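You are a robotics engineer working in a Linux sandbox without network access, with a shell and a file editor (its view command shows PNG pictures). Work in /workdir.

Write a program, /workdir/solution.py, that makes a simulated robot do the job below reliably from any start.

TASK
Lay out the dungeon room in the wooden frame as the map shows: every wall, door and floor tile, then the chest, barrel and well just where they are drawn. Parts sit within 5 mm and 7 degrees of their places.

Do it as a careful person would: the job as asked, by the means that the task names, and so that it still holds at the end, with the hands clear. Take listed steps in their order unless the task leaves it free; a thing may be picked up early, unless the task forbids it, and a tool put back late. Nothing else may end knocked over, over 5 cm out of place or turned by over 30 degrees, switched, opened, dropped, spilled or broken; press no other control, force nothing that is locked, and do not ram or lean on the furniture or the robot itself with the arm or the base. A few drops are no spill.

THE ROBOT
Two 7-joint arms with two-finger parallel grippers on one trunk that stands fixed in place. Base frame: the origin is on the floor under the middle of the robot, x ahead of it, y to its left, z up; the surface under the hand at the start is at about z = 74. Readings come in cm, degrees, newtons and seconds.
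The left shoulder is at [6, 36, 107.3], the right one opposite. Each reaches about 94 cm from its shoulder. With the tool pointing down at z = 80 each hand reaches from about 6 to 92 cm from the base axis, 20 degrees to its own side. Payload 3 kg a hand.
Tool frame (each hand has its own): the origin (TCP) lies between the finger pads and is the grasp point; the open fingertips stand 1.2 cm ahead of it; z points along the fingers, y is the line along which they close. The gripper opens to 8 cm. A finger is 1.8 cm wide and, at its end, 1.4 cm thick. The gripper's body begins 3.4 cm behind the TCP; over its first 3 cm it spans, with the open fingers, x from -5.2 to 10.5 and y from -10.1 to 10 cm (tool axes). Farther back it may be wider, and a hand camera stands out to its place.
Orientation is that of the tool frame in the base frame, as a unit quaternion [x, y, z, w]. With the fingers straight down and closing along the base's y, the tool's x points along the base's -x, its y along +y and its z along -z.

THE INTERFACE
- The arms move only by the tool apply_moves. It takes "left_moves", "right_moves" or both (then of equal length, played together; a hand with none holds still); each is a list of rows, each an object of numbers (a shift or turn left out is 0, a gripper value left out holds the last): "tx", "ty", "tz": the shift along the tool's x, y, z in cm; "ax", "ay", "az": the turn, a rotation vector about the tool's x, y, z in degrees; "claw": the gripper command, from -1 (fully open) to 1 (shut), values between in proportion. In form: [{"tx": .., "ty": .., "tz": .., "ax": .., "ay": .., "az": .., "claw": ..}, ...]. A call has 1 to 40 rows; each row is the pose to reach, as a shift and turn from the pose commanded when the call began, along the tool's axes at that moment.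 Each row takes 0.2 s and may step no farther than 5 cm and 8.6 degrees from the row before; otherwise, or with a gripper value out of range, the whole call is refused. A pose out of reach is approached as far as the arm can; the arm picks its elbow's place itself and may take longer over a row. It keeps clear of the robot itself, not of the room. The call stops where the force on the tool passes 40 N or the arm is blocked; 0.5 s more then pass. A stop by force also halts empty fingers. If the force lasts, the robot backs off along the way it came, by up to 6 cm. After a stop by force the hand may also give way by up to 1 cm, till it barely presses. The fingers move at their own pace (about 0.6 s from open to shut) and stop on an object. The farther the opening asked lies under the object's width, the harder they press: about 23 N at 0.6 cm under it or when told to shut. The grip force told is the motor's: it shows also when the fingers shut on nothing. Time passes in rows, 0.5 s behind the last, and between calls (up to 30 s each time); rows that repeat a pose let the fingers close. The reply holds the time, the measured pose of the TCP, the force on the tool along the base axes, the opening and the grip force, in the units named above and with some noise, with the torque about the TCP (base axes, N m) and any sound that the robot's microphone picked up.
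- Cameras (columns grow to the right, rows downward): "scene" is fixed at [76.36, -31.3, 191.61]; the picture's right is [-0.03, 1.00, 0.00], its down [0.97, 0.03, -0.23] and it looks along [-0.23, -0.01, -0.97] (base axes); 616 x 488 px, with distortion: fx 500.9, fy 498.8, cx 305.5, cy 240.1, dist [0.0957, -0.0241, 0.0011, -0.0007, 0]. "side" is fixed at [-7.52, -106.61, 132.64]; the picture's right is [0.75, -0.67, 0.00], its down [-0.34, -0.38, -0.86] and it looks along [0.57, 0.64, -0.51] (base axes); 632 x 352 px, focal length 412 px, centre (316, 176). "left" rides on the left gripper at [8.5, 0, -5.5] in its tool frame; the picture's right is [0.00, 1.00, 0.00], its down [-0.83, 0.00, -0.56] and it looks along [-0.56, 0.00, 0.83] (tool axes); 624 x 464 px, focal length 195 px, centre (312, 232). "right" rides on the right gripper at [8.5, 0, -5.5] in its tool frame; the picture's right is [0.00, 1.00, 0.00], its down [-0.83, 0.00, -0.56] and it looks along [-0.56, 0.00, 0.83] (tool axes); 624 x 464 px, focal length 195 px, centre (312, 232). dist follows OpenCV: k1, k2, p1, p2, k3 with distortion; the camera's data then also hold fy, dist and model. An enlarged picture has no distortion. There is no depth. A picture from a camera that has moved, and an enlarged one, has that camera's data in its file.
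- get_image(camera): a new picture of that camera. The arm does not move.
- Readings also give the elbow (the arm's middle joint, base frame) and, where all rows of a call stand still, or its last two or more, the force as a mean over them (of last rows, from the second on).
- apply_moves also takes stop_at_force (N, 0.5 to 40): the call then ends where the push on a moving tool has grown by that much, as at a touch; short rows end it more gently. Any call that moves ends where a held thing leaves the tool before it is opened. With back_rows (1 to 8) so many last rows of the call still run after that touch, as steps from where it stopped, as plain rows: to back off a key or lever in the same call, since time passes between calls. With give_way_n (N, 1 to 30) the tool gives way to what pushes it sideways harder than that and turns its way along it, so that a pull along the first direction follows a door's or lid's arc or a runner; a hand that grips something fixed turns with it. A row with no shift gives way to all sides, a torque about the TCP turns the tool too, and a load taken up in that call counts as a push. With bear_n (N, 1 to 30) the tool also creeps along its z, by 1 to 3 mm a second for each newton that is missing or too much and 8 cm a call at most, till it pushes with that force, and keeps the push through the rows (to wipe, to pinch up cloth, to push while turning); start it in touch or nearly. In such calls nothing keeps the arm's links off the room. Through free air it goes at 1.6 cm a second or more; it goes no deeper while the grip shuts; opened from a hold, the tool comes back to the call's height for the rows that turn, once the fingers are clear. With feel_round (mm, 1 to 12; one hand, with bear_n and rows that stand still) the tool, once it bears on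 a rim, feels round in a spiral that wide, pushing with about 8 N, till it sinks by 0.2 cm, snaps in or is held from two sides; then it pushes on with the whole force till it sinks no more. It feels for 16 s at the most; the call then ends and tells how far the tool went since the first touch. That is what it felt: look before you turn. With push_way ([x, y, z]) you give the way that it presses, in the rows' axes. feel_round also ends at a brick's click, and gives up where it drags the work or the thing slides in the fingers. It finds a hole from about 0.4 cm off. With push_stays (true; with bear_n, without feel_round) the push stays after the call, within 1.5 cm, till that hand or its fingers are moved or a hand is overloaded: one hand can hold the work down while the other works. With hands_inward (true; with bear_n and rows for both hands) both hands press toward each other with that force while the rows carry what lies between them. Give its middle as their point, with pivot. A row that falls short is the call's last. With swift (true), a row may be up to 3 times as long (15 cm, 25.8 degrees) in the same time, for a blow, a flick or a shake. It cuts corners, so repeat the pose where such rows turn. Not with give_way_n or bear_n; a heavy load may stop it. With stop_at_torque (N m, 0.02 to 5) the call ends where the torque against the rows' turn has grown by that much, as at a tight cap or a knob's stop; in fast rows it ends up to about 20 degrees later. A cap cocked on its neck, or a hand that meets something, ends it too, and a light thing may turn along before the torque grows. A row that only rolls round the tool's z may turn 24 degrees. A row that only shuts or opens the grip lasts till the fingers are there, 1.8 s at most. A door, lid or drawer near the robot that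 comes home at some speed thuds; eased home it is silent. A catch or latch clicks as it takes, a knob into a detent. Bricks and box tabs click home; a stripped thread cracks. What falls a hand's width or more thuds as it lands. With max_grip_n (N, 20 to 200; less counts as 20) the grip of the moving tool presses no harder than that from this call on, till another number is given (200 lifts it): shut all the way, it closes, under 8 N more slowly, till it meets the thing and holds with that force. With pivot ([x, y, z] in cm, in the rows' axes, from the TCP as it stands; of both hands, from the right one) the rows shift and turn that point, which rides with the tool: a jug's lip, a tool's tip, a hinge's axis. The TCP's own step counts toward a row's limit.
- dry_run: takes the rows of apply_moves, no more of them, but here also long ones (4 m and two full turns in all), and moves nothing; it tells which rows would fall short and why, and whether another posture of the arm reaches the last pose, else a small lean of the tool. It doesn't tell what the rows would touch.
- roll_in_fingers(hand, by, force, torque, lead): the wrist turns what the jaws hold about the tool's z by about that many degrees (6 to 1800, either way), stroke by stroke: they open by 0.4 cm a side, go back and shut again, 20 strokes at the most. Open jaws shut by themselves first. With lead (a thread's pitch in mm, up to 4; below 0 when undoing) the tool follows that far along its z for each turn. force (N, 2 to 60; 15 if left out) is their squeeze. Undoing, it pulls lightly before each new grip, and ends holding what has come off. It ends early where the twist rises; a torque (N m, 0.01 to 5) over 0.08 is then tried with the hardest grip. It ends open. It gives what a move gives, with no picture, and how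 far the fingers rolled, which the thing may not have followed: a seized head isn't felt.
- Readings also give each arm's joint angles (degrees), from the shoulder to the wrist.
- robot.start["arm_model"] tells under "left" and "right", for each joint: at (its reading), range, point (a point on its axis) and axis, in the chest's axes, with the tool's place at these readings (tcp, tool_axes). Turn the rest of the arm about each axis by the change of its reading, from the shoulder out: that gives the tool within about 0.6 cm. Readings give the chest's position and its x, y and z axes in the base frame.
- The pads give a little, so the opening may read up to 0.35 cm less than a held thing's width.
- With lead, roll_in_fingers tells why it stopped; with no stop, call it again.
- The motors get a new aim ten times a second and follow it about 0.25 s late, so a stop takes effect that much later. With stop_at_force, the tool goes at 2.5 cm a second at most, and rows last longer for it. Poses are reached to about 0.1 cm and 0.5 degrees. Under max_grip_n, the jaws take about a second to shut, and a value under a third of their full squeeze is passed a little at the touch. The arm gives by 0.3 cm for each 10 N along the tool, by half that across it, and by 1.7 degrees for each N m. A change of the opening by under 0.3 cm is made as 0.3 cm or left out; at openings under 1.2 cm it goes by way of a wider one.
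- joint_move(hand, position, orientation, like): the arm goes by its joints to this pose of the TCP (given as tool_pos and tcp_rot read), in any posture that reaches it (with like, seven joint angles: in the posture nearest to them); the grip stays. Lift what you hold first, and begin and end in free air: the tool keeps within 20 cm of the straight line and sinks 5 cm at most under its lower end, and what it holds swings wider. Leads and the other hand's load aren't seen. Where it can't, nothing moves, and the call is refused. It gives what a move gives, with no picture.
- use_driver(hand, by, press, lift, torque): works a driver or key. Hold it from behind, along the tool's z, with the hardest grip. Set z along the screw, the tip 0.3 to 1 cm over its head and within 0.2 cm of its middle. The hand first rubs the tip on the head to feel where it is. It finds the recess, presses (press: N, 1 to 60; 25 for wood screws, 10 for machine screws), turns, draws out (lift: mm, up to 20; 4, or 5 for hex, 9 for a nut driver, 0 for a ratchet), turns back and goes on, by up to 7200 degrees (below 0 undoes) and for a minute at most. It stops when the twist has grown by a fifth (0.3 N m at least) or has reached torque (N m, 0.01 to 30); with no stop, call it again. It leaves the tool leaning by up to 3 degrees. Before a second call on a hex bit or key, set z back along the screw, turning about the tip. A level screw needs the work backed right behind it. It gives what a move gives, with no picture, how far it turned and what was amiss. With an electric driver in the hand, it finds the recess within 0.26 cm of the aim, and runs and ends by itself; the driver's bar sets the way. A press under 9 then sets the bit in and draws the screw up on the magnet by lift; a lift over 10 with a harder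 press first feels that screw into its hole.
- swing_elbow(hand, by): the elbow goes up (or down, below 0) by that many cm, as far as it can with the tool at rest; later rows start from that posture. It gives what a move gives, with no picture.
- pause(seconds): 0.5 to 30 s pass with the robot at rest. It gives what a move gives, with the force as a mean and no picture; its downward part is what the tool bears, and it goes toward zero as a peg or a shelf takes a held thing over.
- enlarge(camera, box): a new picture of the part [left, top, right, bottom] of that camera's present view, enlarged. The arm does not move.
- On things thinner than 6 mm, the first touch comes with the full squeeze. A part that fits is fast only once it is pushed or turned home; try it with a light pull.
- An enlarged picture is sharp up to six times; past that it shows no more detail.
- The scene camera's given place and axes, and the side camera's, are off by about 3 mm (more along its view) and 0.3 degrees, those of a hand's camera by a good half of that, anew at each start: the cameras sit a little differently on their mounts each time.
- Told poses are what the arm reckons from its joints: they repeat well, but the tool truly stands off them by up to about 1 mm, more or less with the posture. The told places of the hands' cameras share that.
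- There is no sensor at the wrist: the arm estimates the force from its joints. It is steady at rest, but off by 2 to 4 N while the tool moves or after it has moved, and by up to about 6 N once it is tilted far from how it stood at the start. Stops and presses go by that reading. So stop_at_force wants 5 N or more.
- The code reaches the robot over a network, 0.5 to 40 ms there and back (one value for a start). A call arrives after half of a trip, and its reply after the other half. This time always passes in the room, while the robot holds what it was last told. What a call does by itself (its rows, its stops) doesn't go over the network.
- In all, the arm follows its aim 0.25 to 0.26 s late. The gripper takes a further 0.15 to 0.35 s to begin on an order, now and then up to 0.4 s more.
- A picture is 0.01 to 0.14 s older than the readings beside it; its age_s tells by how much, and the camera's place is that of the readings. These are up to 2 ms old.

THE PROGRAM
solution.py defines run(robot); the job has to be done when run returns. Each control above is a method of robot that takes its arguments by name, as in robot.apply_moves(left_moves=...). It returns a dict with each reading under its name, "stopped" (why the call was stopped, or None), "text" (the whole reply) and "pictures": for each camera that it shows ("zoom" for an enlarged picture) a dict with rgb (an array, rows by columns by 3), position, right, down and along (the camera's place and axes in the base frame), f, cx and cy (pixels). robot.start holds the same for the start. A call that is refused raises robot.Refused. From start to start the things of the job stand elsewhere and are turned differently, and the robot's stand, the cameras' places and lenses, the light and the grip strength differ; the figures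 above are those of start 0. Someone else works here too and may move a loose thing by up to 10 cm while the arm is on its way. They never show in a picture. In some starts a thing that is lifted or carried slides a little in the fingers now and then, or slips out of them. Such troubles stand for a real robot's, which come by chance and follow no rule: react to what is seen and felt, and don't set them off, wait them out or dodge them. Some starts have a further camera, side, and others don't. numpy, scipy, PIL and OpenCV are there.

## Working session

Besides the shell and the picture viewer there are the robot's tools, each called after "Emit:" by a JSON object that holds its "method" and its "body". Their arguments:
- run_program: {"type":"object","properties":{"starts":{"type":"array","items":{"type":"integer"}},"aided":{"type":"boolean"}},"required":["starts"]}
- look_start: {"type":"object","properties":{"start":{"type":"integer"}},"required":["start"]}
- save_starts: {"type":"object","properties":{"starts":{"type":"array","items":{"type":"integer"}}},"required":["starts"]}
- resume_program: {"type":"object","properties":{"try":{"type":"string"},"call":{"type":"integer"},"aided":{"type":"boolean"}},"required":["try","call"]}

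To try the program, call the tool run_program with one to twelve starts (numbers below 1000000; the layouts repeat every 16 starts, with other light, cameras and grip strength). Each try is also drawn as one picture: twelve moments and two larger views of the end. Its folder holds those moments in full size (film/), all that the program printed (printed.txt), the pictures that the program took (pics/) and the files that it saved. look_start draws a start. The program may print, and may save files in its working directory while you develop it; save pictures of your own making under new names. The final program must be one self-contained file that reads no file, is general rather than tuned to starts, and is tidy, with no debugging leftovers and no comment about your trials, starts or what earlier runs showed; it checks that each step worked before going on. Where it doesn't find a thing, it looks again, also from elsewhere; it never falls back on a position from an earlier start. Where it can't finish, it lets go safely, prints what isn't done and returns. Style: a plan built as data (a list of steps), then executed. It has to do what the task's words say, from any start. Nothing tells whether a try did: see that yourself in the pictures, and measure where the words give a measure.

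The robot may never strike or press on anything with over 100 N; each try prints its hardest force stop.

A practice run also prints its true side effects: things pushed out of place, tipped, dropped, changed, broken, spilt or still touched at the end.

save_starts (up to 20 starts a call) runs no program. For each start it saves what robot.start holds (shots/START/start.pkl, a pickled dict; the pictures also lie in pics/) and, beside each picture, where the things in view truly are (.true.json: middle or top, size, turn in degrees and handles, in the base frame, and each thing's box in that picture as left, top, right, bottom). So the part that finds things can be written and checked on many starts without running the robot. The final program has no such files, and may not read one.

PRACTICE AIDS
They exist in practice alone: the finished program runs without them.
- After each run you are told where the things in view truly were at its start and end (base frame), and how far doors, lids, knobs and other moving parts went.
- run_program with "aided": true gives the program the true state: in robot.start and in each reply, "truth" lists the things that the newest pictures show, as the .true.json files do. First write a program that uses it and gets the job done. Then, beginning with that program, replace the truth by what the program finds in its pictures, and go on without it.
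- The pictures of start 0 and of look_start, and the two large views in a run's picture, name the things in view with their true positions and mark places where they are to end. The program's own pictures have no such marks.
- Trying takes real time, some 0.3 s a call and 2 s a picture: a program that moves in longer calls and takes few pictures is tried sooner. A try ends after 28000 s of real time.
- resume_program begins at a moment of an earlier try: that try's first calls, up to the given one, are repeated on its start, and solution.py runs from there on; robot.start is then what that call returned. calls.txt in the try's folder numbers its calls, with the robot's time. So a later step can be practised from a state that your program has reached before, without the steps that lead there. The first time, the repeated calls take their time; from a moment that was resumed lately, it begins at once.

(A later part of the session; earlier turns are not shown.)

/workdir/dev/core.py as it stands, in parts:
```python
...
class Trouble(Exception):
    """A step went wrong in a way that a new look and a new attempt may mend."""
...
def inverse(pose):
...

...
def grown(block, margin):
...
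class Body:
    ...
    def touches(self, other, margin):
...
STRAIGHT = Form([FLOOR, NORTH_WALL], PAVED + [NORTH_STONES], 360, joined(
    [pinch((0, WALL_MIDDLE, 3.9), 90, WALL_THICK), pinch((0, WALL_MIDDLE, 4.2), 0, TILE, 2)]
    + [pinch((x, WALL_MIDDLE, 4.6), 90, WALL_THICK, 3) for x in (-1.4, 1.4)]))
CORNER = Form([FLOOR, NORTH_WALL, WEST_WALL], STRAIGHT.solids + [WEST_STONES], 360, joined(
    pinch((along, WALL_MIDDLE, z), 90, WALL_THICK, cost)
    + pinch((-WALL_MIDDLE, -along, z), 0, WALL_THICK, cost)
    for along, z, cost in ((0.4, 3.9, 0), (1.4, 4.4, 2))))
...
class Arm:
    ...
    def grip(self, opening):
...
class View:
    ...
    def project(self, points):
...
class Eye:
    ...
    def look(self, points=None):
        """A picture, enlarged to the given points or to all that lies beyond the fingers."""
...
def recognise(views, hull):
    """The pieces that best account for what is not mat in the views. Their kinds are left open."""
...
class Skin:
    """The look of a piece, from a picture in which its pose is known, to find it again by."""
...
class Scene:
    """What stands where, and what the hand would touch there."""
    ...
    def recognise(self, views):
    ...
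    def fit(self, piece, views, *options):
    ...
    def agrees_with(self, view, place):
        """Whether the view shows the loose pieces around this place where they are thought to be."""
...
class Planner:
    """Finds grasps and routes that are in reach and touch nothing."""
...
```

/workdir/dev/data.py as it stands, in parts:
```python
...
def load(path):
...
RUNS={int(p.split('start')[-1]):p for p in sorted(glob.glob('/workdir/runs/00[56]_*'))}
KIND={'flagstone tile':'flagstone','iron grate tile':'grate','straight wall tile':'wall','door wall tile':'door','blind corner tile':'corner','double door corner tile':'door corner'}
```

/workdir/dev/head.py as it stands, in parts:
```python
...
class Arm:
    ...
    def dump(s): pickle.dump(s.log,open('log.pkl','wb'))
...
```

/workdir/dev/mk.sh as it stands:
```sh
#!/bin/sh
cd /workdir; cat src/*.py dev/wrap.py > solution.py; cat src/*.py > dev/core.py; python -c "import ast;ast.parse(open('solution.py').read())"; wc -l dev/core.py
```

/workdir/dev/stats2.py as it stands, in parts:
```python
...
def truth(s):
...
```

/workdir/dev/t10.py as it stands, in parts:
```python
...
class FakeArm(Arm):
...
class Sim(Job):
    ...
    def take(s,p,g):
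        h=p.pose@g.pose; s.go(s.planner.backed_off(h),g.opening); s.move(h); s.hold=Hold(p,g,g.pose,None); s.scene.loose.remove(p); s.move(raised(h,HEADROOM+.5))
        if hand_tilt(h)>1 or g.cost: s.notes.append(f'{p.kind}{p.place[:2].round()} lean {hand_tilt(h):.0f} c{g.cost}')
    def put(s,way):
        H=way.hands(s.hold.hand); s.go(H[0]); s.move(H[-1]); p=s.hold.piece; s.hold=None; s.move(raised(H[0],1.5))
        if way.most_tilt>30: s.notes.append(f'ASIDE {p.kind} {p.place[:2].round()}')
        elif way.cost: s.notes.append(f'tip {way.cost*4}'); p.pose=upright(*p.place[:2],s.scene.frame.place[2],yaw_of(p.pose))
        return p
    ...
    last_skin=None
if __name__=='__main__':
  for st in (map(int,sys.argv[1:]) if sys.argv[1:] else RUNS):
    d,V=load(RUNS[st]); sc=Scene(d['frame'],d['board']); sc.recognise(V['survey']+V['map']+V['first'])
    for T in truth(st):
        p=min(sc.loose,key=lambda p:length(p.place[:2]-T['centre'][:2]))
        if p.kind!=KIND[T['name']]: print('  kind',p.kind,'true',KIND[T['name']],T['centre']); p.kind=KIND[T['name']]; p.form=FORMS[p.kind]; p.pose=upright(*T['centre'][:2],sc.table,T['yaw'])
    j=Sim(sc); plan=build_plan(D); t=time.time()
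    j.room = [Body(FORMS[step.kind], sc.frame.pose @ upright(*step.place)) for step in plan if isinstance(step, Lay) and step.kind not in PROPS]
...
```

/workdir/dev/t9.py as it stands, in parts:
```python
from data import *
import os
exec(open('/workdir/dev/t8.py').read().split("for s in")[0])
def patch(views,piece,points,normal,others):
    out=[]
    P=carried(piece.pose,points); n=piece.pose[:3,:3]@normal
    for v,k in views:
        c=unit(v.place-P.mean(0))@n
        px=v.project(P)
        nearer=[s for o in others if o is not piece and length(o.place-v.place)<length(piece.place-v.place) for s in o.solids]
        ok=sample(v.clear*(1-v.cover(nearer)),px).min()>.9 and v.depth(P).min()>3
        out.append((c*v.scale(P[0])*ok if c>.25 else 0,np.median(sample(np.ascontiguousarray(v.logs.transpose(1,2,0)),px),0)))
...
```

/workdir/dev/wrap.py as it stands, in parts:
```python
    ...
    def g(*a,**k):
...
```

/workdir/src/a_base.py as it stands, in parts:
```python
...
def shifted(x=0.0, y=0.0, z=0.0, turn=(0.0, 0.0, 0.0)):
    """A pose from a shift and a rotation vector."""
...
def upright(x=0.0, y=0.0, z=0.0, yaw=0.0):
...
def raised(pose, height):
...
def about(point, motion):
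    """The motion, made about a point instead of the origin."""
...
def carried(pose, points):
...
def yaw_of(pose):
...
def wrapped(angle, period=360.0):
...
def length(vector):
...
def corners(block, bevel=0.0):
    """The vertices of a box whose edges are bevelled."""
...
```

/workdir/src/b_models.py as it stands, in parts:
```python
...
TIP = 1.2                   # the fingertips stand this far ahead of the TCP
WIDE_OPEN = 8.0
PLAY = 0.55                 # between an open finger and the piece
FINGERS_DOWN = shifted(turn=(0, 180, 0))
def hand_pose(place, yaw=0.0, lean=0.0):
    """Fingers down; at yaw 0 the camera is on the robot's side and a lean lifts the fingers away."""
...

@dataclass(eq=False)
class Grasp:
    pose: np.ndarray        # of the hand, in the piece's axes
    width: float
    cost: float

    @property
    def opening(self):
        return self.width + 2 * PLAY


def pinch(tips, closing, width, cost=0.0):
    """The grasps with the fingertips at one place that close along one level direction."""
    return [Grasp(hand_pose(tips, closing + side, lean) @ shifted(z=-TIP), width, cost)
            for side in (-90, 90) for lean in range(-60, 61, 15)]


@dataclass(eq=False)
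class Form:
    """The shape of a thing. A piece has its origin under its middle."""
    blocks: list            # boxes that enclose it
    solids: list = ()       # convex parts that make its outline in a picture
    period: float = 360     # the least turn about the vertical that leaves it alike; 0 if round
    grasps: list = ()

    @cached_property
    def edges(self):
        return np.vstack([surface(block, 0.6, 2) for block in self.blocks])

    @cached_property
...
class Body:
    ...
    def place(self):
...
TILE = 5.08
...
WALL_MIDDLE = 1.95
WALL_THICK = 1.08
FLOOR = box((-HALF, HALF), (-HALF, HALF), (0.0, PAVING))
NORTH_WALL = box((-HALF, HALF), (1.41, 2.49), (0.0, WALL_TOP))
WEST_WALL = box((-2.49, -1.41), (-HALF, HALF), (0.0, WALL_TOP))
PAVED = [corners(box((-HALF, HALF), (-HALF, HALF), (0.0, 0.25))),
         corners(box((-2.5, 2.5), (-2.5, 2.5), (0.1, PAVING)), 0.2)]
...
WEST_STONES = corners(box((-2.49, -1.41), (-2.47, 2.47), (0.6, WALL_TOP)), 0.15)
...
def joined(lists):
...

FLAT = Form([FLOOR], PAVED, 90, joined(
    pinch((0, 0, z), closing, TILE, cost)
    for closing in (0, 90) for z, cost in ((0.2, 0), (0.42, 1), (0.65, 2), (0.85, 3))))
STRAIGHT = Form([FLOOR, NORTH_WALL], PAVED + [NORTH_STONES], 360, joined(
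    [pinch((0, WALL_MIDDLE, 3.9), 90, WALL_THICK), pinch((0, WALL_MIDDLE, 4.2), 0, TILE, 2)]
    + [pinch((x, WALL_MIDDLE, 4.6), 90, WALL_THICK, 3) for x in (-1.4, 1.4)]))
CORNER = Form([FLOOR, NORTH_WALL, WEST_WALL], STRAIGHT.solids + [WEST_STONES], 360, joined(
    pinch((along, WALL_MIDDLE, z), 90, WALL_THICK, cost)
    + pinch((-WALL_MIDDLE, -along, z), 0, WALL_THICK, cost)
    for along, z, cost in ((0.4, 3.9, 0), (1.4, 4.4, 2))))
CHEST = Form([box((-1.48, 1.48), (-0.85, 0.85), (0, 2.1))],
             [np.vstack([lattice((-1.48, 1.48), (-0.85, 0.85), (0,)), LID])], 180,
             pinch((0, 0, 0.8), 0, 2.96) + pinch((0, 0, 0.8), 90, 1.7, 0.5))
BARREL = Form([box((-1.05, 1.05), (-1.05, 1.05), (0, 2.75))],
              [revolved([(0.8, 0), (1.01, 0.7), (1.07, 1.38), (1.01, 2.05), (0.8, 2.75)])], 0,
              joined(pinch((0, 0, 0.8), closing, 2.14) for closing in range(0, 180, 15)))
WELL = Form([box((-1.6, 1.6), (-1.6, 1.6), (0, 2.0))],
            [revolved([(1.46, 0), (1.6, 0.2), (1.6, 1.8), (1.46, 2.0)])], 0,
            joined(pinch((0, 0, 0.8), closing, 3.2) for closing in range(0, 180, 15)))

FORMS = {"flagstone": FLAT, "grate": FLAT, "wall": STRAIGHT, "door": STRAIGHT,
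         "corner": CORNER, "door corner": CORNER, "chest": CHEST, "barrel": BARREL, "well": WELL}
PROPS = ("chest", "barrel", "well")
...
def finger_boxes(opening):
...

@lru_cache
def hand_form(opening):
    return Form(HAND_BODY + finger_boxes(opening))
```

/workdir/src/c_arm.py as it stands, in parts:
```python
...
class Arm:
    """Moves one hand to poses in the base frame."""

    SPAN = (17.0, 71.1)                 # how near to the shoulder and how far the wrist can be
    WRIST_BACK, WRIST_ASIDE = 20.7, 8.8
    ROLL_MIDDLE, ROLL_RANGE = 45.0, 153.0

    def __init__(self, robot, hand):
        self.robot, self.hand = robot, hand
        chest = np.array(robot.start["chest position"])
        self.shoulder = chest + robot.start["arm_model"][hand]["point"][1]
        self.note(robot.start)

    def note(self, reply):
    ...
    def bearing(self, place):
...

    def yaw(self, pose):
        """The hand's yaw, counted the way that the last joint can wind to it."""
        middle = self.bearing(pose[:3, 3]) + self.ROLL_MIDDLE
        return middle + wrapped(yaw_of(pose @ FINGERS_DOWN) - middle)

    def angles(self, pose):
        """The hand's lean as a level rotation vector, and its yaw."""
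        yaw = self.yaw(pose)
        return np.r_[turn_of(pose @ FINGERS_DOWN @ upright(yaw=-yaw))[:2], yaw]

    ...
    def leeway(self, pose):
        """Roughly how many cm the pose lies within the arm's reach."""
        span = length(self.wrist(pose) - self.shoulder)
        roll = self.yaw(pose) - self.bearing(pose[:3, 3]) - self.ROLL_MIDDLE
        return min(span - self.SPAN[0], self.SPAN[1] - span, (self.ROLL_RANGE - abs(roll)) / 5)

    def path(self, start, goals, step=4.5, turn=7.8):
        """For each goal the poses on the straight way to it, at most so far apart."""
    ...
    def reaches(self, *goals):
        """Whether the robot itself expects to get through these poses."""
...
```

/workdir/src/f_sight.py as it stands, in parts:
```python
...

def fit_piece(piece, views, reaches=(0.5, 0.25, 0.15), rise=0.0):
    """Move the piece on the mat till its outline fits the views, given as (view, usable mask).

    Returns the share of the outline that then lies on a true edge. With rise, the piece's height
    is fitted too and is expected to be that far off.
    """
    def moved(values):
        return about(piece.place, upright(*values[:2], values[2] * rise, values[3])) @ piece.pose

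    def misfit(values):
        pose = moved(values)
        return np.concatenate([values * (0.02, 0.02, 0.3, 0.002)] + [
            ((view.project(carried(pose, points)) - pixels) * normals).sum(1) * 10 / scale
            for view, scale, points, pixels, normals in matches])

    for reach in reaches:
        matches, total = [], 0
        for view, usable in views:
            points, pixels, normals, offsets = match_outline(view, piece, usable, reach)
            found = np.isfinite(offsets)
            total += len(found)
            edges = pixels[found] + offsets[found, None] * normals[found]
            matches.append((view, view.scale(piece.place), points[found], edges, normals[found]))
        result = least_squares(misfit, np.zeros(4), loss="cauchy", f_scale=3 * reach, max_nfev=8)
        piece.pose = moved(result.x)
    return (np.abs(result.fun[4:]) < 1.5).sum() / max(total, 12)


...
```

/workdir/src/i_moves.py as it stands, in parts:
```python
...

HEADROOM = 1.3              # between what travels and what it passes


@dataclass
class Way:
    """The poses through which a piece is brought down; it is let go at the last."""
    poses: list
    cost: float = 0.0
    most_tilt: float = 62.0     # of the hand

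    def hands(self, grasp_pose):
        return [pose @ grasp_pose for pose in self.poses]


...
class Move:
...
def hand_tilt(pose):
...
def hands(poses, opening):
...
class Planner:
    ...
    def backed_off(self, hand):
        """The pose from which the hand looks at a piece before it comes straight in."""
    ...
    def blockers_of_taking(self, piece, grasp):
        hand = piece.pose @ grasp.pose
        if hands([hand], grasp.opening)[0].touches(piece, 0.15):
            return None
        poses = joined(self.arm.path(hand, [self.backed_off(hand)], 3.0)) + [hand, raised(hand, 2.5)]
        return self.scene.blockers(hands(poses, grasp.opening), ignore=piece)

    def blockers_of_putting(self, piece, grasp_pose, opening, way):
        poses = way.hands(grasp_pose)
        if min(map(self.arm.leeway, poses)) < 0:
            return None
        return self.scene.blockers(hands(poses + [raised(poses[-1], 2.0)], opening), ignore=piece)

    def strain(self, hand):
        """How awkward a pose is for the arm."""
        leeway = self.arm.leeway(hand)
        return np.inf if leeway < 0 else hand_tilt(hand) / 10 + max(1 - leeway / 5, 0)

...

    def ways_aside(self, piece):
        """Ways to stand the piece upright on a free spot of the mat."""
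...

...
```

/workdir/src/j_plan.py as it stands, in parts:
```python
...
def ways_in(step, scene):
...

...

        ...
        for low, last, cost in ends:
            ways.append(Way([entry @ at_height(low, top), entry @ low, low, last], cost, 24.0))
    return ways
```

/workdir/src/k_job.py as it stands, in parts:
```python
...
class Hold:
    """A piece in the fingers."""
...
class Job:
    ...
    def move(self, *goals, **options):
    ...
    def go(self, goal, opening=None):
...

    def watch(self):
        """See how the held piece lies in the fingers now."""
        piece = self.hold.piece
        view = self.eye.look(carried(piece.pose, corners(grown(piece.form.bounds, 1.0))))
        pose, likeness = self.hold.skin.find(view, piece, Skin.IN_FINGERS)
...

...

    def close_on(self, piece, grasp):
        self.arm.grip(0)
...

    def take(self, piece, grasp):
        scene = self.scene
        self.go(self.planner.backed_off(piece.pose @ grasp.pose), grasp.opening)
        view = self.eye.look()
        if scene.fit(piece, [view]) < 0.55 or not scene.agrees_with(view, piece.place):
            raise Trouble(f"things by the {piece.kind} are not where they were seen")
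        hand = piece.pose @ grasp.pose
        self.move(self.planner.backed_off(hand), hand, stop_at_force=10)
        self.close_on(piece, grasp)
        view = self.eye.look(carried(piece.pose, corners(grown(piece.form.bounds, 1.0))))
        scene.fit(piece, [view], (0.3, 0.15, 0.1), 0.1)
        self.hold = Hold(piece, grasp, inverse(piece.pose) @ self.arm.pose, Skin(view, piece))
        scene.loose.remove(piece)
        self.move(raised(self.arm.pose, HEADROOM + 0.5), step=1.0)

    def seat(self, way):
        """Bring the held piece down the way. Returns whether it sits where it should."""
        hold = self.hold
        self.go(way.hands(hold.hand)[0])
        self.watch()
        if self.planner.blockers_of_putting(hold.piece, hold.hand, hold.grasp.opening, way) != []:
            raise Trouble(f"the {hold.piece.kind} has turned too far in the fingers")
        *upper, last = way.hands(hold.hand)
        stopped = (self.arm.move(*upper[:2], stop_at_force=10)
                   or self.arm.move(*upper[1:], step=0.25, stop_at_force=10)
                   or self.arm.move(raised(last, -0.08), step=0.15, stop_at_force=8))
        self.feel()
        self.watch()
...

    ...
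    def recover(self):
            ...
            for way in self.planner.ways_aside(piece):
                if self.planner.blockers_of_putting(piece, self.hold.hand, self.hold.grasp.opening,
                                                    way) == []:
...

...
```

View /workdir/dev/a.png

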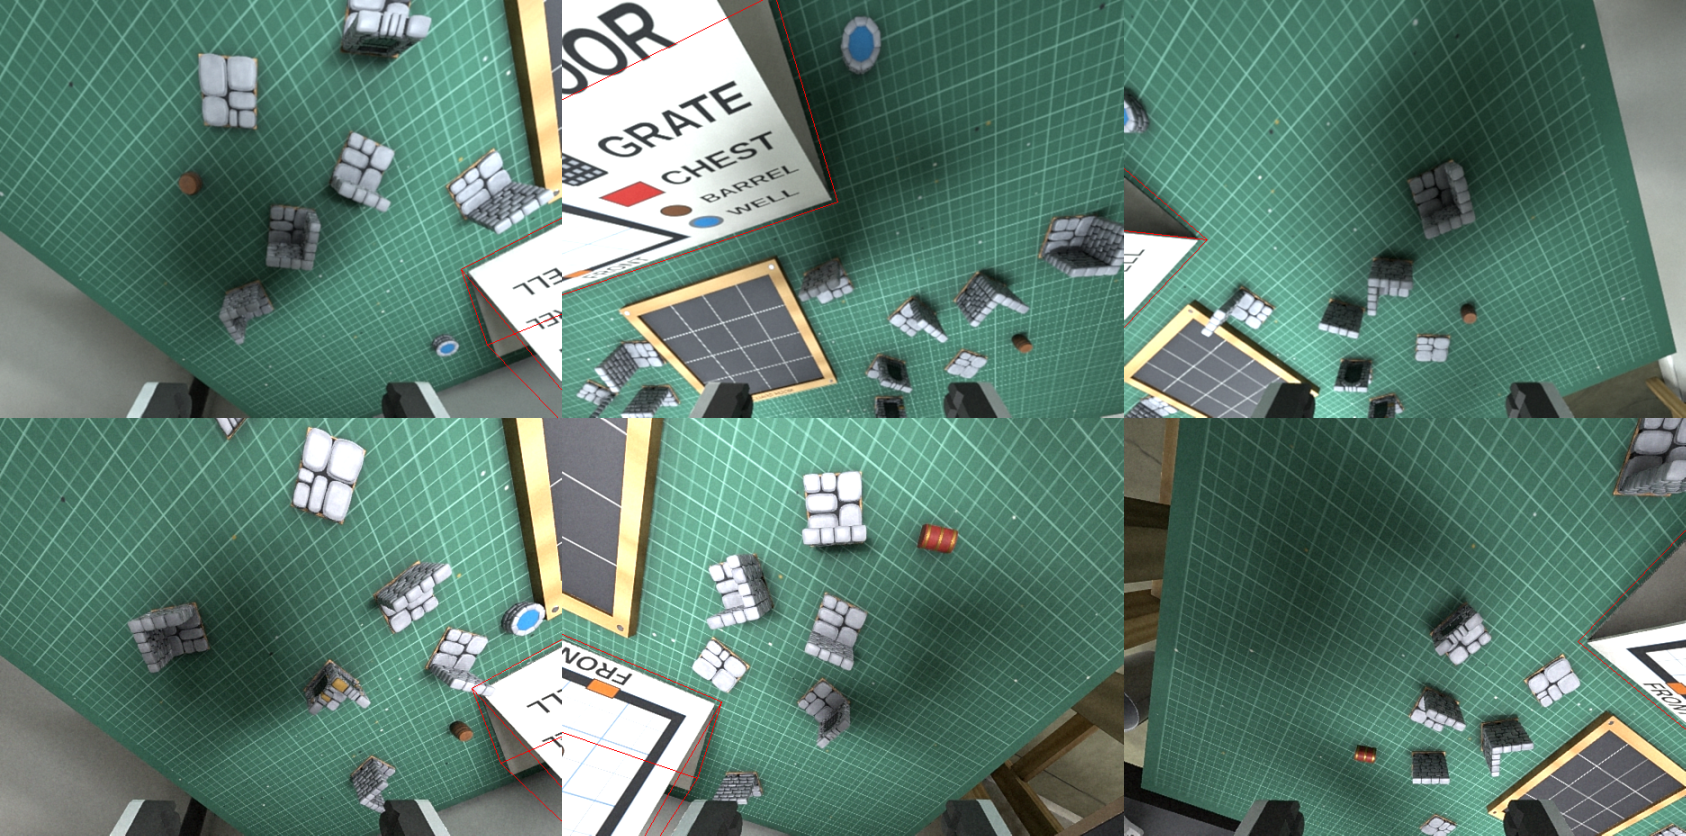

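```bash
cd /workdir && python - <<'E'
s=open('src/c_arm.py').read()
a=s.index('    def yaw(self');b=s.index('    def angles(')
s=s[:a]+'''    def roll(self, pose):
        """About how far the last joint is wound from the middle of its range."""
        x, y, _ = (self.shoulder - pose[:3, 3]) @ pose[:3, :3]
        return wrapped(np.degrees(np.arctan2(y, x)) - self.ROLL_MIDDLE)

    def yaw(self, pose):
        """The hand's yaw, counted the way that the last joint can wind to it."""
        about_there = self.bearing(pose[:3, 3]) + self.ROLL_MIDDLE + self.roll(pose)
        return about_there + wrapped(yaw_of(pose @ FINGERS_DOWN) - about_there)

'''+s[b:]
s=s.replace('''        roll = self.yaw(pose) - self.bearing(pose[:3, 3]) - self.ROLL_MIDDLE
        return min(span - self.SPAN[0], self.SPAN[1] - span, (self.ROLL_RANGE - abs(roll)) / 5)''','''        roll = self.ROLL_RANGE - abs(self.roll(pose))
        return min(span - self.SPAN[0], self.SPAN[1] - span, roll / 5)''')
s=s.replace("45.0, 153.0","45.0, 158.0")
open('src/c_arm.py','w').write(s)

s=open('src/b_models.py').read()
a=s.index('@dataclass(eq=False)\nclass Grasp');b=s.index('@dataclass(eq=False)\nclass Form')
s=s[:a]+'''@dataclass(eq=False)
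class Grasp:
    pose: np.ndarray        # of the hand, in the axes of the piece that it holds
    width: float
    cost: float
    skew: float = 0.0       # the hand comes rolled by this much, and the piece tips as it shuts

    @property
    def opening(self):
        return self.width + 2 * PLAY + abs(self.skew) / 40

    @property
    def before(self):
        """The hand's pose by the piece at rest."""
        if not self.skew:
            return self.pose
        pose = self.pose @ about((0, 0, TIP), shifted(turn=(self.skew, 0, 0)))
        tips = carried(pose, corners(finger_boxes(self.opening)[0]) * [[[1, 1, 1]], [[1, -1, 1]]])
        return raised(pose, max(0.2 - tips[..., 2].min(), 0))


def pinch(tips, closing, width, cost=0.0, skews=(0,)):
    """The grasps with the fingertips at one place that close along one level direction."""
    return [Grasp(hand_pose(tips, closing + side, lean) @ shifted(z=-TIP), width,
                  cost + abs(skew) / 2, skew)
            for side in (-90, 90) for lean in np.arange(-52.5, 53, 7.5) for skew in skews]


'''+s[b:]
a=s.index('FLAT = Form');b=s.index('STRAIGHT = Form')
s=s[:a]+'''SKEWS = (0, -6, 6, -12, 12)
FLAT = Form([FLOOR], PAVED, 90, joined(
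    pinch((0, along, z), 0, TILE, cost + abs(along)) + pinch((along, 0, z), 90, TILE, cost + abs(along))
    for z, cost in ((0.2, 0), (0.42, 1), (0.65, 2), (0.85, 3)) for along in (0, -1, 1, -1.9, 1.9)))
'''+s[b:]
s=s.replace("pinch((0, 0, 0.8), 0, 2.96) + pinch((0, 0, 0.8), 90, 1.7, 0.5))","pinch((0, 0, 0.85), 0, 2.96, 0, SKEWS) + pinch((0, 0, 0.85), 90, 1.7, 0.5, SKEWS))")
s=s.replace("pinch((0, 0, 0.8), closing, 2.14) for closing in range(0, 180, 15)","pinch((0, 0, 0.85), closing, 2.14, 0, SKEWS) for closing in range(0, 180, 10)")
s=s.replace("pinch((0, 0, 0.8), closing, 3.2) for closing in range(0, 180, 15)","pinch((0, 0, 0.85), closing, 3.2, 0, SKEWS) for closing in range(0, 180, 10)")
open('src/b_models.py','w').write(s)

s=open('src/i_moves.py').read()
s=s.replace("    most_tilt: float = 62.0     # of the hand\n","    precise: bool = False       # only for a hand that points down and holds the piece squarely\n")
s=s.replace('''        hand = piece.pose @ grasp.pose
        if hands([hand]''','''        hand = piece.pose @ grasp.before
        if hands([hand]''')
a=s.index('    def strain(');b=s.index('    def ways_aside')
s=s[:a]+'''    def strain(self, hand, most_tilt):
        """How awkward a pose is for the arm; infinite if it will not do."""
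        if hand_tilt(hand) > most_tilt or (leeway := self.arm.leeway(hand)) < 0:
            return np.inf
        return hand_tilt(hand) / 10 + max(1 - leeway / 5, 0)

    def best_move(self, pieces, ways):
        """The easiest way to bring one of the pieces down one of the ways, or None."""
        if not ways:
            return None
        most_tilt = 24 if ways[0].precise else 62
        takings = [(length(piece.place - ways[0].poses[-1][:3, 3]) / 25 + grasp.cost
                    + self.strain(piece.pose @ grasp.before, most_tilt), piece, grasp)
                   for piece in pieces for grasp in piece.form.grasps
                   if not (grasp.skew and ways[0].precise)]
        best, least = None, np.inf
        for cost, piece, grasp in sorted(takings, key=first_item):
            if cost >= least:
                break
            hand = piece.pose @ grasp.before
            before = self.blockers_of_taking(piece, grasp)
            if before is None:
                continue
            puttings = [(cost + way.cost + self.strain(end, most_tilt)
                         + abs(self.arm.yaw(end) - self.arm.yaw(hand)) / 400, way)
                        for way in ways for end in way.hands(grasp.pose)[-1:]]
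            for total, way in sorted(puttings, key=first_item):
                if total + BLOCKER_COST * len(before) >= least:
                    break
                after = self.blockers_of_putting(piece, grasp.pose, grasp.opening, way)
                blockers = list(dict.fromkeys(before + (after or [])))
                total += BLOCKER_COST * len(blockers)
                if after is not None and total < least:
                    if not self.arm.reaches(self.backed_off(hand), hand):
                        break
                    best, least = Move(piece, grasp, way, blockers), total
        return best

'''+s[b:]
s=s.replace('''HEADROOM = 1.3              # between what travels and what it passes
''','''HEADROOM = 1.3              # between what travels and what it passes
BLOCKER_COST = 6.0          # of setting a piece aside, against the costs of grasps and ways
first_item = itemgetter(0)
''')
open('src/i_moves.py','w').write(s)
s=open('src/a_base.py').read()
s=s.replace("lru_cache\n","lru_cache\nfrom operator import itemgetter\n",1)
open('src/a_base.py','w').write(s)
s=open('src/j_plan.py').read()
s=s.replace("cost, 24.0))","cost, precise=True))")
open('src/j_plan.py','w').write(s)
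s=open('dev/t10.py').read()
s=s.replace("h=p.pose@g.pose;","h=p.pose@g.before;").replace("way.most_tilt>30","not way.precise").replace("c{g.cost}","c{g.cost} s{g.skew} lw{s.arm.leeway(h):.1f}")
s=s.replace("""    d,V=load(RUNS[st]); sc=Scene(d['frame'],d['board']); sc.recognise(V['survey']+V['map']+V['first'])
    for T in truth(st):
        p=min(sc.loose,key=lambda p:length(p.place[:2]-T['centre'][:2]))
        if p.kind!=KIND[T['name']]: print('  kind',p.kind,'true',KIND[T['name']],T['centre']); p.kind=KIND[T['name']]; p.form=FORMS[p.kind]; p.pose=upright(*T['centre'][:2],sc.table,T['yaw'])
""","""    sc=scene_of(st)
""").replace("if __name__=='__main__':","""import os
def scene_of(st):
    f=f'/workdir/dev/cache{st}.pkl'
    if not os.path.exists(f):
        d,V=load(RUNS[st]); sc=Scene(d['frame'],d['board']); sc.recognise(V['survey']+V['map']+V['first'])
        pickle.dump((d['frame'],d['board'],[(p.kind,p.pose) for p in sc.loose if p.kind in PROPS]),open(f,'wb'))
    fr,b,props=pickle.load(open(f,'rb')); sc=Scene(fr,b)
    sc.loose=[Body(FORMS[k],p,k) for k,p in props]+[Body(FORMS[KIND[T['name']]],upright(*T['centre'][:2],sc.table,T['yaw']),KIND[T['name']]) for T in truth(st)]
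    return sc
if __name__=='__main__':""")
open('dev/t10.py','w').write(s)
E
python dev/t10.py
```

```text
13 9 ['flagstone[ 73. -21.] lean 0 c1.0 s0 lw9.1', "FAIL Lay(kind='door', place=(np.float64(-7.6499999999999995), np.float64(2.55), 0.0, np.float64(90.0)), entry=(np.float64(-0.45), np.float64(0.45))) the door cannot be taken where it lies"]
6 13 ["FAIL Lay(kind='wall', place=(np.float64(-7.6499999999999995), np.float64(-2.55), 0.0, np.float64(90.0)), entry=(np.float64(-0.45), np.float64(-0.45))) the wall cannot be taken where it lies"]
0 15 []
10 10 ['flagstone[45. -6.] lean 0 c1.0 s0 lw13.7', "FAIL KeepInReach(kind='well') the well cannot be taken where it lies"]
12 13 ['wall[87.  2.] lean 38 c3.0 s0 lw0.7', 'ASIDE wall [70. -8.]', 'chest[ 52. -21.] lean 0 c0.5 s0 lw10.5']
14 12 ['wall[ 76. -60.] lean 8 c0.0 s0 lw2.7', 'corner[81. 13.] lean 45 c0.0 s0 lw0.2', 'ASIDE corner [65.  1.]']
2 18 ['flagstone[ 74. -80.] lean 8 c1.0 s0 lw0.3', 'wall[82. -0.] lean 30 c2.0 s0 lw0.5', 'ASIDE wall [63.  5.]']
8 22 ['detour', 'tip 2.5', 'tip 2.5', 'wall[75. -6.] lean 0 c2.0 s0 lw3.0', 'corner[ 88. -66.] lean 38 c2.0 s0 lw0.0', 'ASIDE corner [ 67. -63.]', 'chest[ 52. -21.] lean 8 c0.0 s0 lw25.8', 'ASIDE chest [ 48. -14.]']
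```

```bash
cd /workdir && cat > dev/t11.py <<'E'
from t10 import *
for st,xy in ((13,(85.1,-70.9)),(6,(90.4,-6.3)),(10,(88.1,-64.3)),(6,(82.7,-60.6))):
    sc=scene_of(st); arm=FakeArm(); pl=Planner(sc,arm); p=min(sc.loose,key=lambda p:length(p.place[:2]-xy)); sc.loose=[p]
    L=sorted([(-arm.leeway(p.pose@g.before),i) for i,g in enumerate(p.form.grasps)])
    print(st,p.kind,'best leeway at all',-L[0][0]); n=0
    for lw,i in L:
        g=p.form.grasps[i]
        if pl.blockers_of_taking(p,g) is not None:
            h=p.pose@g.before; print('   ',round(-lw,2),g.width,g.cost,g.skew,arm.angles(h).round(),round(arm.roll(h)),h[:3,3].round(1)); n+=1
            if n>2: break
d=pickle.load(open('/workdir/shots/0/start.pkl','rb'))
for k,v in d['arm_model']['right'].items(): print(k,np.round(v,2).tolist())
E
python dev/t11.py
```

```text
13 door best leeway at all 1.3016426523575149
    -2.49 1.08 3.0 0 [  30.  -43. -145.] -138 [ 84.3 -73.8  79.3]
    -2.69 1.08 3.0 0 [  26.  -37. -145.] -143 [ 84.4 -73.8  79.4]
    -2.69 1.08 3.0 0 [ 26. -37.  35.] 37 [ 84.4 -73.8  79.4]
6 wall best leeway at all 2.420949663443338
    -6.41 1.08 3.0 0 [-25. -16. 122.] 46 [87.7 -5.6 79.6]
    -6.41 1.08 3.0 0 [-25. -16. -58.] -134 [87.7 -5.6 79.6]
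    -6.44 1.08 3.0 0 [-32. -20. 122.] 43 [87.6 -5.5 79.5]
10 well best leeway at all 2.201158344205865
    -3.8 3.2 6.0 12 [ -1. -12.  86.] 62 [ 87.8 -64.3  76.2]
    -3.93 3.2 6.0 12 [  4. -13.  75.] 54 [ 87.8 -64.4  76.3]
    -4.03 3.2 6.0 12 [  1. -12.  96.] 73 [ 87.8 -64.4  76.2]
6 barrel best leeway at all 8.04609663853514
    4.71 2.14 3.0 -6 [  30.  -44. -141.] -134 [ 81.9 -61.1  75.9]
    4.69 2.14 6.0 -12 [  24.  -48. -144.] -135 [ 81.8 -61.   76.1]
    3.52 2.14 3.0 6 [  33.  -41. -145.] -140 [ 82.  -61.2  75.9]
at [-0.78, -15.42, 4.82, 148.57, 1.71, 46.82, 2.66]
range [[-164.0, 164.0], [-99.0, 99.0], [-164.0, 164.0], [6.0, 174.0], [-164.0, 164.0], [-33.0, 179.0], [-209.0, 119.0]]
point [[6.0, -36.0, 0.0], [6.0, -36.0, 0.0], [-2.4, -35.89, 30.46], [5.53, -35.3, 32.65], [39.13, -33.48, 12.38], [39.13, -33.48, 12.38], [47.91, -33.08, 1.68]]
axis [[0.0, 0.0, 1.0], [0.01, 1.0, 0.0], [-0.27, 0.0, 0.96], [-0.07, 1.0, -0.02], [0.73, 0.03, -0.68], [-0.05, 1.0, -0.0], [-0.0, -0.0, -1.0]]Traceback (most recent call last):
  File "/workdir/dev/t11.py", line 12, in <module>
    for k,v in d['arm_model']['right'].items(): print(k,np.round(v,2).tolist())
                                                        ~~~~~~~~^^^^^
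    return _wrapfunc(a, 'round', decimals=decimals, out=out)
    return _wrapit(obj, method, *args, **kwds)
    result = getattr(arr, method)(*args, **kwds)
numpy._core._exceptions._UFuncOutputCastingError: Cannot cast ufunc 'multiply' output from dtype('float64') to dtype('bool') with casting rule 'same_kind'
```

```bash
cd /workdir && cat > dev/t12.py <<'E'
from t10 import *
rng=np.random.default_rng(0)
for st,xy in ((13,(85.1,-70.9)),(6,(90.4,-6.3)),(10,(88.1,-64.3)),(8,(88.5,-66)),(14,(80.6,13.2))):
  sc=scene_of(st); arm=FakeArm(); pl=Planner(sc,arm); p=min(sc.loose,key=lambda p:length(p.place[:2]-xy)); sc.loose=[p]
  for maxskew,off in ((0,0),(0,1),(12,0),(12,1),(24,0),(24,1)):
    C=[]
    for i in range(12000):
        if p.kind=='well': tips=(0,0,rng.uniform(.7,1.2)); cl=rng.uniform(0,360); w=3.2
        elif rng.random()<.7: tips=(rng.uniform(-1.9 if p.form is STRAIGHT else 0,1.9),1.95,rng.uniform(3.9,4.9)); cl=rng.choice([90,270]); w=1.08
        elif p.form is CORNER: tips=(-1.95,rng.uniform(-1.9,0),rng.uniform(3.9,4.9)); cl=rng.choice([0,180]); w=1.08
        else: tips=(0,1.95,rng.uniform(3.9,4.9)); cl=rng.choice([0,180]); w=5.08
        lean=rng.uniform(-60,60); sk=rng.uniform(-1,1)*maxskew; o=off*rng.choice([-1,1])*((8-w)/2-.45-abs(sk)/60)
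        op=8 if off else round(w+1.1+abs(sk)/30,1)
        T=p.pose@hand_pose(tips,cl+90,lean)@shifted(turn=(sk,0,0))@shifted(y=o,z=-TIP)
        C.append((-arm.leeway(T),i,T,op,(np.round(tips,1).tolist(),round(cl),round(lean),round(sk),round(o,1),w)))
    C.sort(key=lambda c:c[:2])
    for lw,i,T,op,d in C[:4000]:
        H=hands([T],op)
        if sc.blockers(H,ignore=p) is not None and not H[0].touches(p,.12):
            print(st,p.kind,maxskew,off,round(-lw,1),d,round(arm.roll(T))); break
E
python dev/t12.py
```

```text
13 door 0 0 -2.3 ([1.7, 2.0, 4.9], 270, -57, 0, np.float64(0.0), 1.08) -135
13 door 0 1 0.4 ([1.9, 2.0, 4.6], 270, -55, 0, np.float64(-3.0), 1.08) -136
13 door 12 0 0.9 ([0.0, 2.0, 4.4], 0, 35, -11, np.float64(0.0), 5.08) -80
13 door 12 1 2.8 ([1.7, 2.0, 4.9], 270, -59, -12, np.float64(-2.8), 1.08) -133
13 door 24 0 2.2 ([1.9, 2.0, 4.7], 270, -59, -22, np.float64(0.0), 1.08) -133
13 door 24 1 3.6 ([1.9, 2.0, 3.9], 270, -52, -22, np.float64(-2.6), 1.08) -139
6 wall 0 0 -6.3 ([1.9, 2.0, 4.9], 90, 31, 0, np.float64(0.0), 1.08) -135
6 wall 0 1 -3.4 ([1.8, 2.0, 4.9], 90, 33, 0, np.float64(-3.0), 1.08) -135
6 wall 12 0 -2.5 ([1.8, 2.0, 4.9], 90, 35, -12, np.float64(0.0), 1.08) -136
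6 wall 12 1 0.1 ([1.9, 2.0, 4.6], 90, 36, -12, np.float64(-2.8), 1.08) -137
6 wall 24 0 0.4 ([1.7, 2.0, 4.8], 90, 32, -23, np.float64(0.0), 1.08) -135
6 wall 24 1 2.5 ([1.8, 2.0, 4.8], 90, 43, -24, np.float64(-2.6), 1.08) -141
10 well 12 0 -3.7 ([0.0, 0.0, 1.1], 344, 7, 12, np.float64(0.0), 3.2) 47
10 well 24 0 -4.2 ([0.0, 0.0, 1.2], 355, 11, 13, np.float64(0.0), 3.2) 60
10 well 24 1 -3.9 ([0.0, 0.0, 1.0], 359, 1, 6, np.float64(1.9), 3.2) 61
8 corner 0 0 1.9 ([1.9, 2.0, 4.4], 270, -59, 0, np.float64(0.0), 1.08) -147
8 corner 0 1 1.7 ([1.8, 2.0, 4.7], 270, -59, 0, np.float64(-3.0), 1.08) -150
8 corner 12 0 2.3 ([1.5, 2.0, 4.7], 90, 49, 11, np.float64(0.0), 1.08) 10
8 corner 12 1 2.9 ([1.8, 2.0, 4.8], 90, 49, -4, np.float64(2.9), 1.08) 20
8 corner 24 0 2.3 ([1.6, 2.0, 4.9], 90, 47, 10, np.float64(0.0), 1.08) 9
8 corner 24 1 2.9 ([1.9, 2.0, 4.8], 90, 50, -5, np.float64(2.9), 1.08) 22
14 corner 0 0 2.1 ([1.8, 2.0, 4.9], 90, 51, 0, np.float64(0.0), 1.08) -7
14 corner 0 1 2.8 ([1.8, 2.0, 4.9], 90, 51, 0, np.float64(3.0), 1.08) -11
14 corner 12 0 2.1 ([1.9, 2.0, 4.8], 270, -50, -12, np.float64(0.0), 1.08) 148
14 corner 12 1 2.8 ([1.8, 2.0, 4.9], 90, 50, -7, np.float64(2.9), 1.08) -2
14 corner 24 0 2.1 ([1.9, 2.0, 4.8], 270, -49, -14, np.float64(0.0), 1.08) 141
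14 corner 24 1 2.5 ([1.7, 2.0, 4.7], 90, 49, -10, np.float64(2.8), 1.08) 1
```

```bash
cd /workdir && python - <<'E'
s=open('src/b_models.py').read()
a=s.index('@dataclass(eq=False)\nclass Grasp');b=s.index('@dataclass(eq=False)\nclass Form')
s=s[:a]+'''@dataclass(eq=False)
class Grasp:
    """A way to hold a piece. To gain reach, the hand may come to it askew or off centre."""
    pose: np.ndarray        # of the hand, in the axes of the piece that it holds
    width: float
    cost: float
    skew: float = 0.0       # the shutting fingers tip the piece by this much
    sweep: int = 0          # +1 or -1: one wide open finger draws the piece to the middle

    @property
    def square(self):
        return not (self.skew or self.sweep)

    @property
    def opening(self):
        return WIDE_OPEN if self.sweep else self.width + 2 * PLAY + abs(self.skew) / 30

    @cached_property
    def before(self):
        """The hand's pose by the piece at rest."""
        if self.square:
            return self.pose
        aside = self.sweep * ((WIDE_OPEN - self.width) / 2 - PLAY - abs(self.skew) / 60)
        pose = self.pose @ about((0, 0, TIP), shifted(turn=(self.skew, 0, 0))) @ shifted(y=aside)
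        tips = carried(pose, np.vstack([corners(part) for part in finger_boxes(self.opening)]))
        return raised(pose, max(0.2 - tips[:, 2].min(), 0))


def pinch(tips, closing, width, cost=0.0, skews=(0,), sweeps=(0,)):
    """The grasps with the fingertips at one place that close along one level direction."""
    return [Grasp(hand_pose(tips, closing + side, lean) @ shifted(z=-TIP), width,
                  cost + abs(skew) / 2 + 4 * abs(sweep), skew, sweep)
            for side in (-90, 90) for lean in np.arange(-52.5, 53, 7.5)
            for skew in skews for sweep in sweeps]


'''+s[b:]
s=s.replace("SKEWS = (0, -6, 6, -12, 12)\n","SKEWS = (0, -6, 6, -12, 12)\nFAR = {\"skews\": (0, -8, 8, -15, 15, -22, 22), \"sweeps\": (0, -1, 1)}\n")
s=s.replace("pinch((x, WALL_MIDDLE, 4.6), 90, WALL_THICK, 3) for x in (-1.4, 1.4)","pinch((x, WALL_MIDDLE, 4.5), 90, WALL_THICK, 3, **FAR) for x in (-1.6, 1.6)")
a=s.index('CORNER = Form');b=s.index('CHEST = Form')
s=s[:a]+'''CORNER = Form([FLOOR, NORTH_WALL, WEST_WALL], STRAIGHT.solids + [WEST_STONES], 360, joined(
    pinch((along, WALL_MIDDLE, z), 90, WALL_THICK, cost, **more)
    + pinch((-WALL_MIDDLE, -along, z), 0, WALL_THICK, cost, **more)
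    for along, z, cost, more in ((0.4, 3.9, 0, {}), (1.6, 4.4, 2, FAR))))
'''+s[b:]
open('src/b_models.py','w').write(s)
s=open('src/i_moves.py').read()
s=s.replace("if not (grasp.skew and ways[0].precise)]","if grasp.square or not ways[0].precise]")
s=s.replace("self.blockers_of_putting(piece, grasp.pose, grasp.opening, way)","self.blockers_of_putting(piece, grasp.pose, grasp.width, way)")
s=s.replace("def blockers_of_putting(self, piece, grasp_pose, opening, way):","def blockers_of_putting(self, piece, grasp_pose, width, way):")
s=s.replace("""        return self.scene.blockers(hands(poses + [raised(poses[-1], 2.0)], opening), ignore=piece)""","""        poses.append(raised(poses[-1], 2.0))
        return self.scene.blockers(hands(poses, width + 2 * PLAY), ignore=piece)""")
open('src/i_moves.py','w').write(s)
s=open('src/k_job.py').read()
s=s.replace("hold.grasp.opening, way)","hold.grasp.width, way)").replace("self.hold.grasp.opening,","self.hold.grasp.width,")
a=s.index('    def close_on(');b=s.index('    def seat(')
s=s[:a]+'''    def take(self, piece, grasp):
        scene, arm = self.scene, self.arm
        self.go(self.planner.backed_off(piece.pose @ grasp.before), grasp.opening)
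        view = self.eye.look()
        if scene.fit(piece, [view]) < 0.55 or not scene.agrees_with(view, piece.place):
            raise Trouble(f"things by the {piece.kind} are not where they were seen")
        hand = piece.pose @ grasp.before
        self.move(self.planner.backed_off(hand), hand, stop_at_force=10)
        arm.grip(0)
        if not grasp.square:
            self.move(raised(arm.pose, 1.5), step=0.5)
            piece.pose = arm.pose @ inverse(grasp.pose)
        if not -0.45 < arm.opening - grasp.width < 0.35:
            arm.move(hand)
            arm.grip(grasp.opening)
            arm.move(self.planner.backed_off(hand))
            raise Trouble(f"the fingers did not close on the {piece.kind}")
        view = self.close_up(piece)
        if grasp.square:
            scene.fit(piece, [view], (0.3, 0.15, 0.1), BETWEEN_PADS)
        else:
            scene.fit(piece, [view], (0.8, 0.5, 0.3, 0.15), ALOFT)
        self.hold = Hold(piece, grasp, inverse(piece.pose) @ arm.pose, Skin(view, piece))
        scene.loose.remove(piece)
        self.move(raised(arm.pose, HEADROOM + 0.5), step=1.0)

'''+s[b:]
s=s.replace("self.eye.look(carried(piece.pose, corners(grown(piece.form.bounds, 1.0))))","self.close_up(piece)")
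s=s.replace('''    def watch(self):''','''    def close_up(self, piece):
        return self.eye.look(carried(piece.pose, corners(grown(piece.form.bounds, 1.0))))

    def watch(self):''')
open('src/k_job.py','w').write(s)
s=open('src/f_sight.py').read()
a=s.index('def fit_piece(');b=s.index('    for reach in reaches:')
s=s[:a]+'''# How far a piece may be from where it is expected: shifts and turns along the base's axes.
ON_MAT = np.array([5, 5, 0, 0, 0, 50])
BETWEEN_PADS = np.array([5, 5, 0.03, 0, 0, 50])
ALOFT = np.array([1, 1, 1, 3, 3, 3])


def fit_piece(piece, views, reaches=(0.5, 0.25, 0.15), freedom=ON_MAT):
    """Move the piece till its outline fits the views, which are given as (view, usable mask).

    Returns the share of the outline that then lies on a true edge.
    """
    def moved(values):
        motion = np.zeros(6)
        motion[free] = values
        return about(start[:3, 3], shifted(*motion[:3], motion[3:])) @ start

    def misfit(values):
        pose = moved(values)
        return np.concatenate([0.3 * values / freedom[free]] + [
            ((view.project(carried(pose, points)) - pixels) * normals).sum(1) * 10 / scale
            for view, scale, points, pixels, normals in matches])

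    start, free = piece.pose, freedom > 0
    values = np.zeros(free.sum())
'''+s[b:]
s=s.replace('''        result = least_squares(misfit, np.zeros(4), loss="cauchy", f_scale=3 * reach, max_nfev=8)
        piece.pose = moved(result.x)
    return (np.abs(result.fun[4:]) < 1.5).sum() / max(total, 12)''','''        values = least_squares(misfit, values, loss="cauchy", f_scale=3 * reach, max_nfev=8).x
        piece.pose = moved(values)
    return (np.abs(misfit(values)[len(values):]) < 1.5).sum() / max(total, 12)''')
open('src/f_sight.py','w').write(s)
E
python dev/t10.py 13 6; dev/mk.sh
```

```text
13 20 ['flagstone[ 73. -21.] lean 0 c1.0 s0 lw9.1', 'door[ 84. -69.] lean 24 c11.0 s8 lw0.2', 'ASIDE door [ 51. -86.]', 'corner[79. -0.] lean 8 c0.0 s0 lw2.0']
6 31 ['wall[89. -7.] lean 17 c14.5 s-15 lw0.1', 'ASIDE wall [60.  9.]', 'corner[ 84. -74.] lean 30 c0.0 s0 lw1.1', 'ASIDE corner [ 68. -69.]', 'barrel[ 83. -61.] lean 23 c3.0 s6 lw0.1', 'ASIDE barrel [ 70. -64.]', 'well[ 72. -51.] lean 10 c3.0 s-6 lw8.1', 'ASIDE well [ 67. -63.]']
1631 dev/core.py
```

Emit:
{"method": "run_program", "body": {"starts": [0]}}

```text
start 0: the program crashed; ended at 103 s after 51 calls; force stops 0; side effects: dg floor is still touched; picture: runs/007_start0/film.png
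truly, at the start (base frame, cm): flagstone tile middle [62.7, -14.5, 74.4], turned 11.0 degrees; iron grate tile middle [40.9, -48.1, 74.4], turned 131.0 degrees; flagstone tile middle [51.7, -17.5, 74.4], turned -11.0 degrees; flagstone tile middle [76.3, -63.0, 74.4], turned 100.0 degrees; straight wall tile middle [63.5, -5.9, 76.9], turned -167.0 degrees; double door corner tile middle [50.8, -55.4, 76.9], turned 133.0 degrees; blind corner tile middle [38.4, -10.9, 76.9], turned -160.0 degrees; straight wall tile middle [41.7, -37.6, 76.9], turned -90.0 degrees; straight wall tile middle [47.6, 9.8, 76.9], turned -176.0 degrees; door wall tile middle [52.0, -70.4, 76.9], turned 39.0 degrees; straight wall tile middle [41.1, -25.0, 76.9], turned -88.0 degrees; straight wall tile middle [34.4, -73.1, 76.9], turned -121.0 degrees; straight wall tile middle [59.0, 11.0, 76.9], turned 130.0 degrees; blind corner tile middle [66.3, -54.9, 76.9], turned 29.0 degrees; door wall tile middle [76.6, 1.7, 76.9], turned 119.0 degrees; blind corner tile middle [30.6, -44.7, 76.9], turned -159.0 degrees
truly, at the end (base frame, cm): flagstone tile middle [62.7, -14.5, 74.4], turned 11.0 degrees; iron grate tile middle [40.9, -48.1, 74.4], turned 131.0 degrees; flagstone tile middle [64.2, -34.1, 77.6], turned 0.0 degrees; flagstone tile middle [76.3, -63.0, 74.4], turned 100.0 degrees; straight wall tile middle [63.5, -5.9, 76.9], turned -167.0 degrees; double door corner tile middle [50.8, -55.4, 76.9], turned 133.0 degrees; blind corner tile middle [38.4, -10.9, 76.9], turned -160.0 degrees; straight wall tile middle [41.7, -37.6, 76.9], turned -90.0 degrees; straight wall tile middle [47.6, 9.8, 76.9], turned -176.0 degrees; door wall tile middle [52.0, -70.4, 76.9],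 turned 39.0 degrees; straight wall tile middle [41.1, -25.0, 76.9], turned -88.0 degrees; straight wall tile middle [34.4, -73.1, 76.9], turned -121.0 degrees; straight wall tile middle [59.0, 11.0, 76.9], turned 130.0 degrees; blind corner tile middle [66.3, -54.9, 76.9], turned 29.0 degrees; door wall tile middle [76.6, 1.7, 76.9], turned 119.0 degrees; blind corner tile middle [30.6, -44.7, 76.9], turned -159.0 degrees
); r=f(*a,**k)
                     ~^^^^^^^^
  File "solution.py", line 1040, in find
    poses = [refined(motion) for motion in [np.zeros(6), *motions[np.argsort(rough)[:3]]]]
             ~~~~~~~^^^^^^^^
  File "solution.py", line 1031, in refined
    step = least_squares(misfit, np.zeros(6), slopes, loss="cauchy", f_scale=spread / 2,
           ~~~~~~~~~~~~~^^^^^^^^^^^^^^^^^^^^^^^^^^^^^^^^^^^^^^^^^^^^^^^^^^^^^^^^^^^^^^^^
                         max_nfev=12).x
                         ^^^^^^^^^^^^
    return func(*args, **kwargs)
    result = trf(vector_fun.fun, vector_fun.jac, x0, f0, J0, lb, ub, ftol, xtol,
                 gtol, max_nfev, x_scale, loss_function, tr_solver,
                 tr_options.copy(), verbose, callback=callback_wrapped)
    return trf_no_bounds(
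        fun, jac, x0, f0, J0, ftol, xtol, gtol, max_nfev, x_scale,
        loss_function, tr_solver, tr_options, verbose, callback=callback)
    U, s, V = svd(J_h, full_matrices=False)
              ~~~^^^^^^^^^^^^^^^^^^^^^^^^^^
    return f(*arrays, *other_args, **kwargs)
    a1 = _asarray_validated(a, check_finite=check_finite)
    a = toarray(a)
    raise ValueError(
        "array must not contain infs or NaNs")
ValueError: array must not contain infs or NaNs
```

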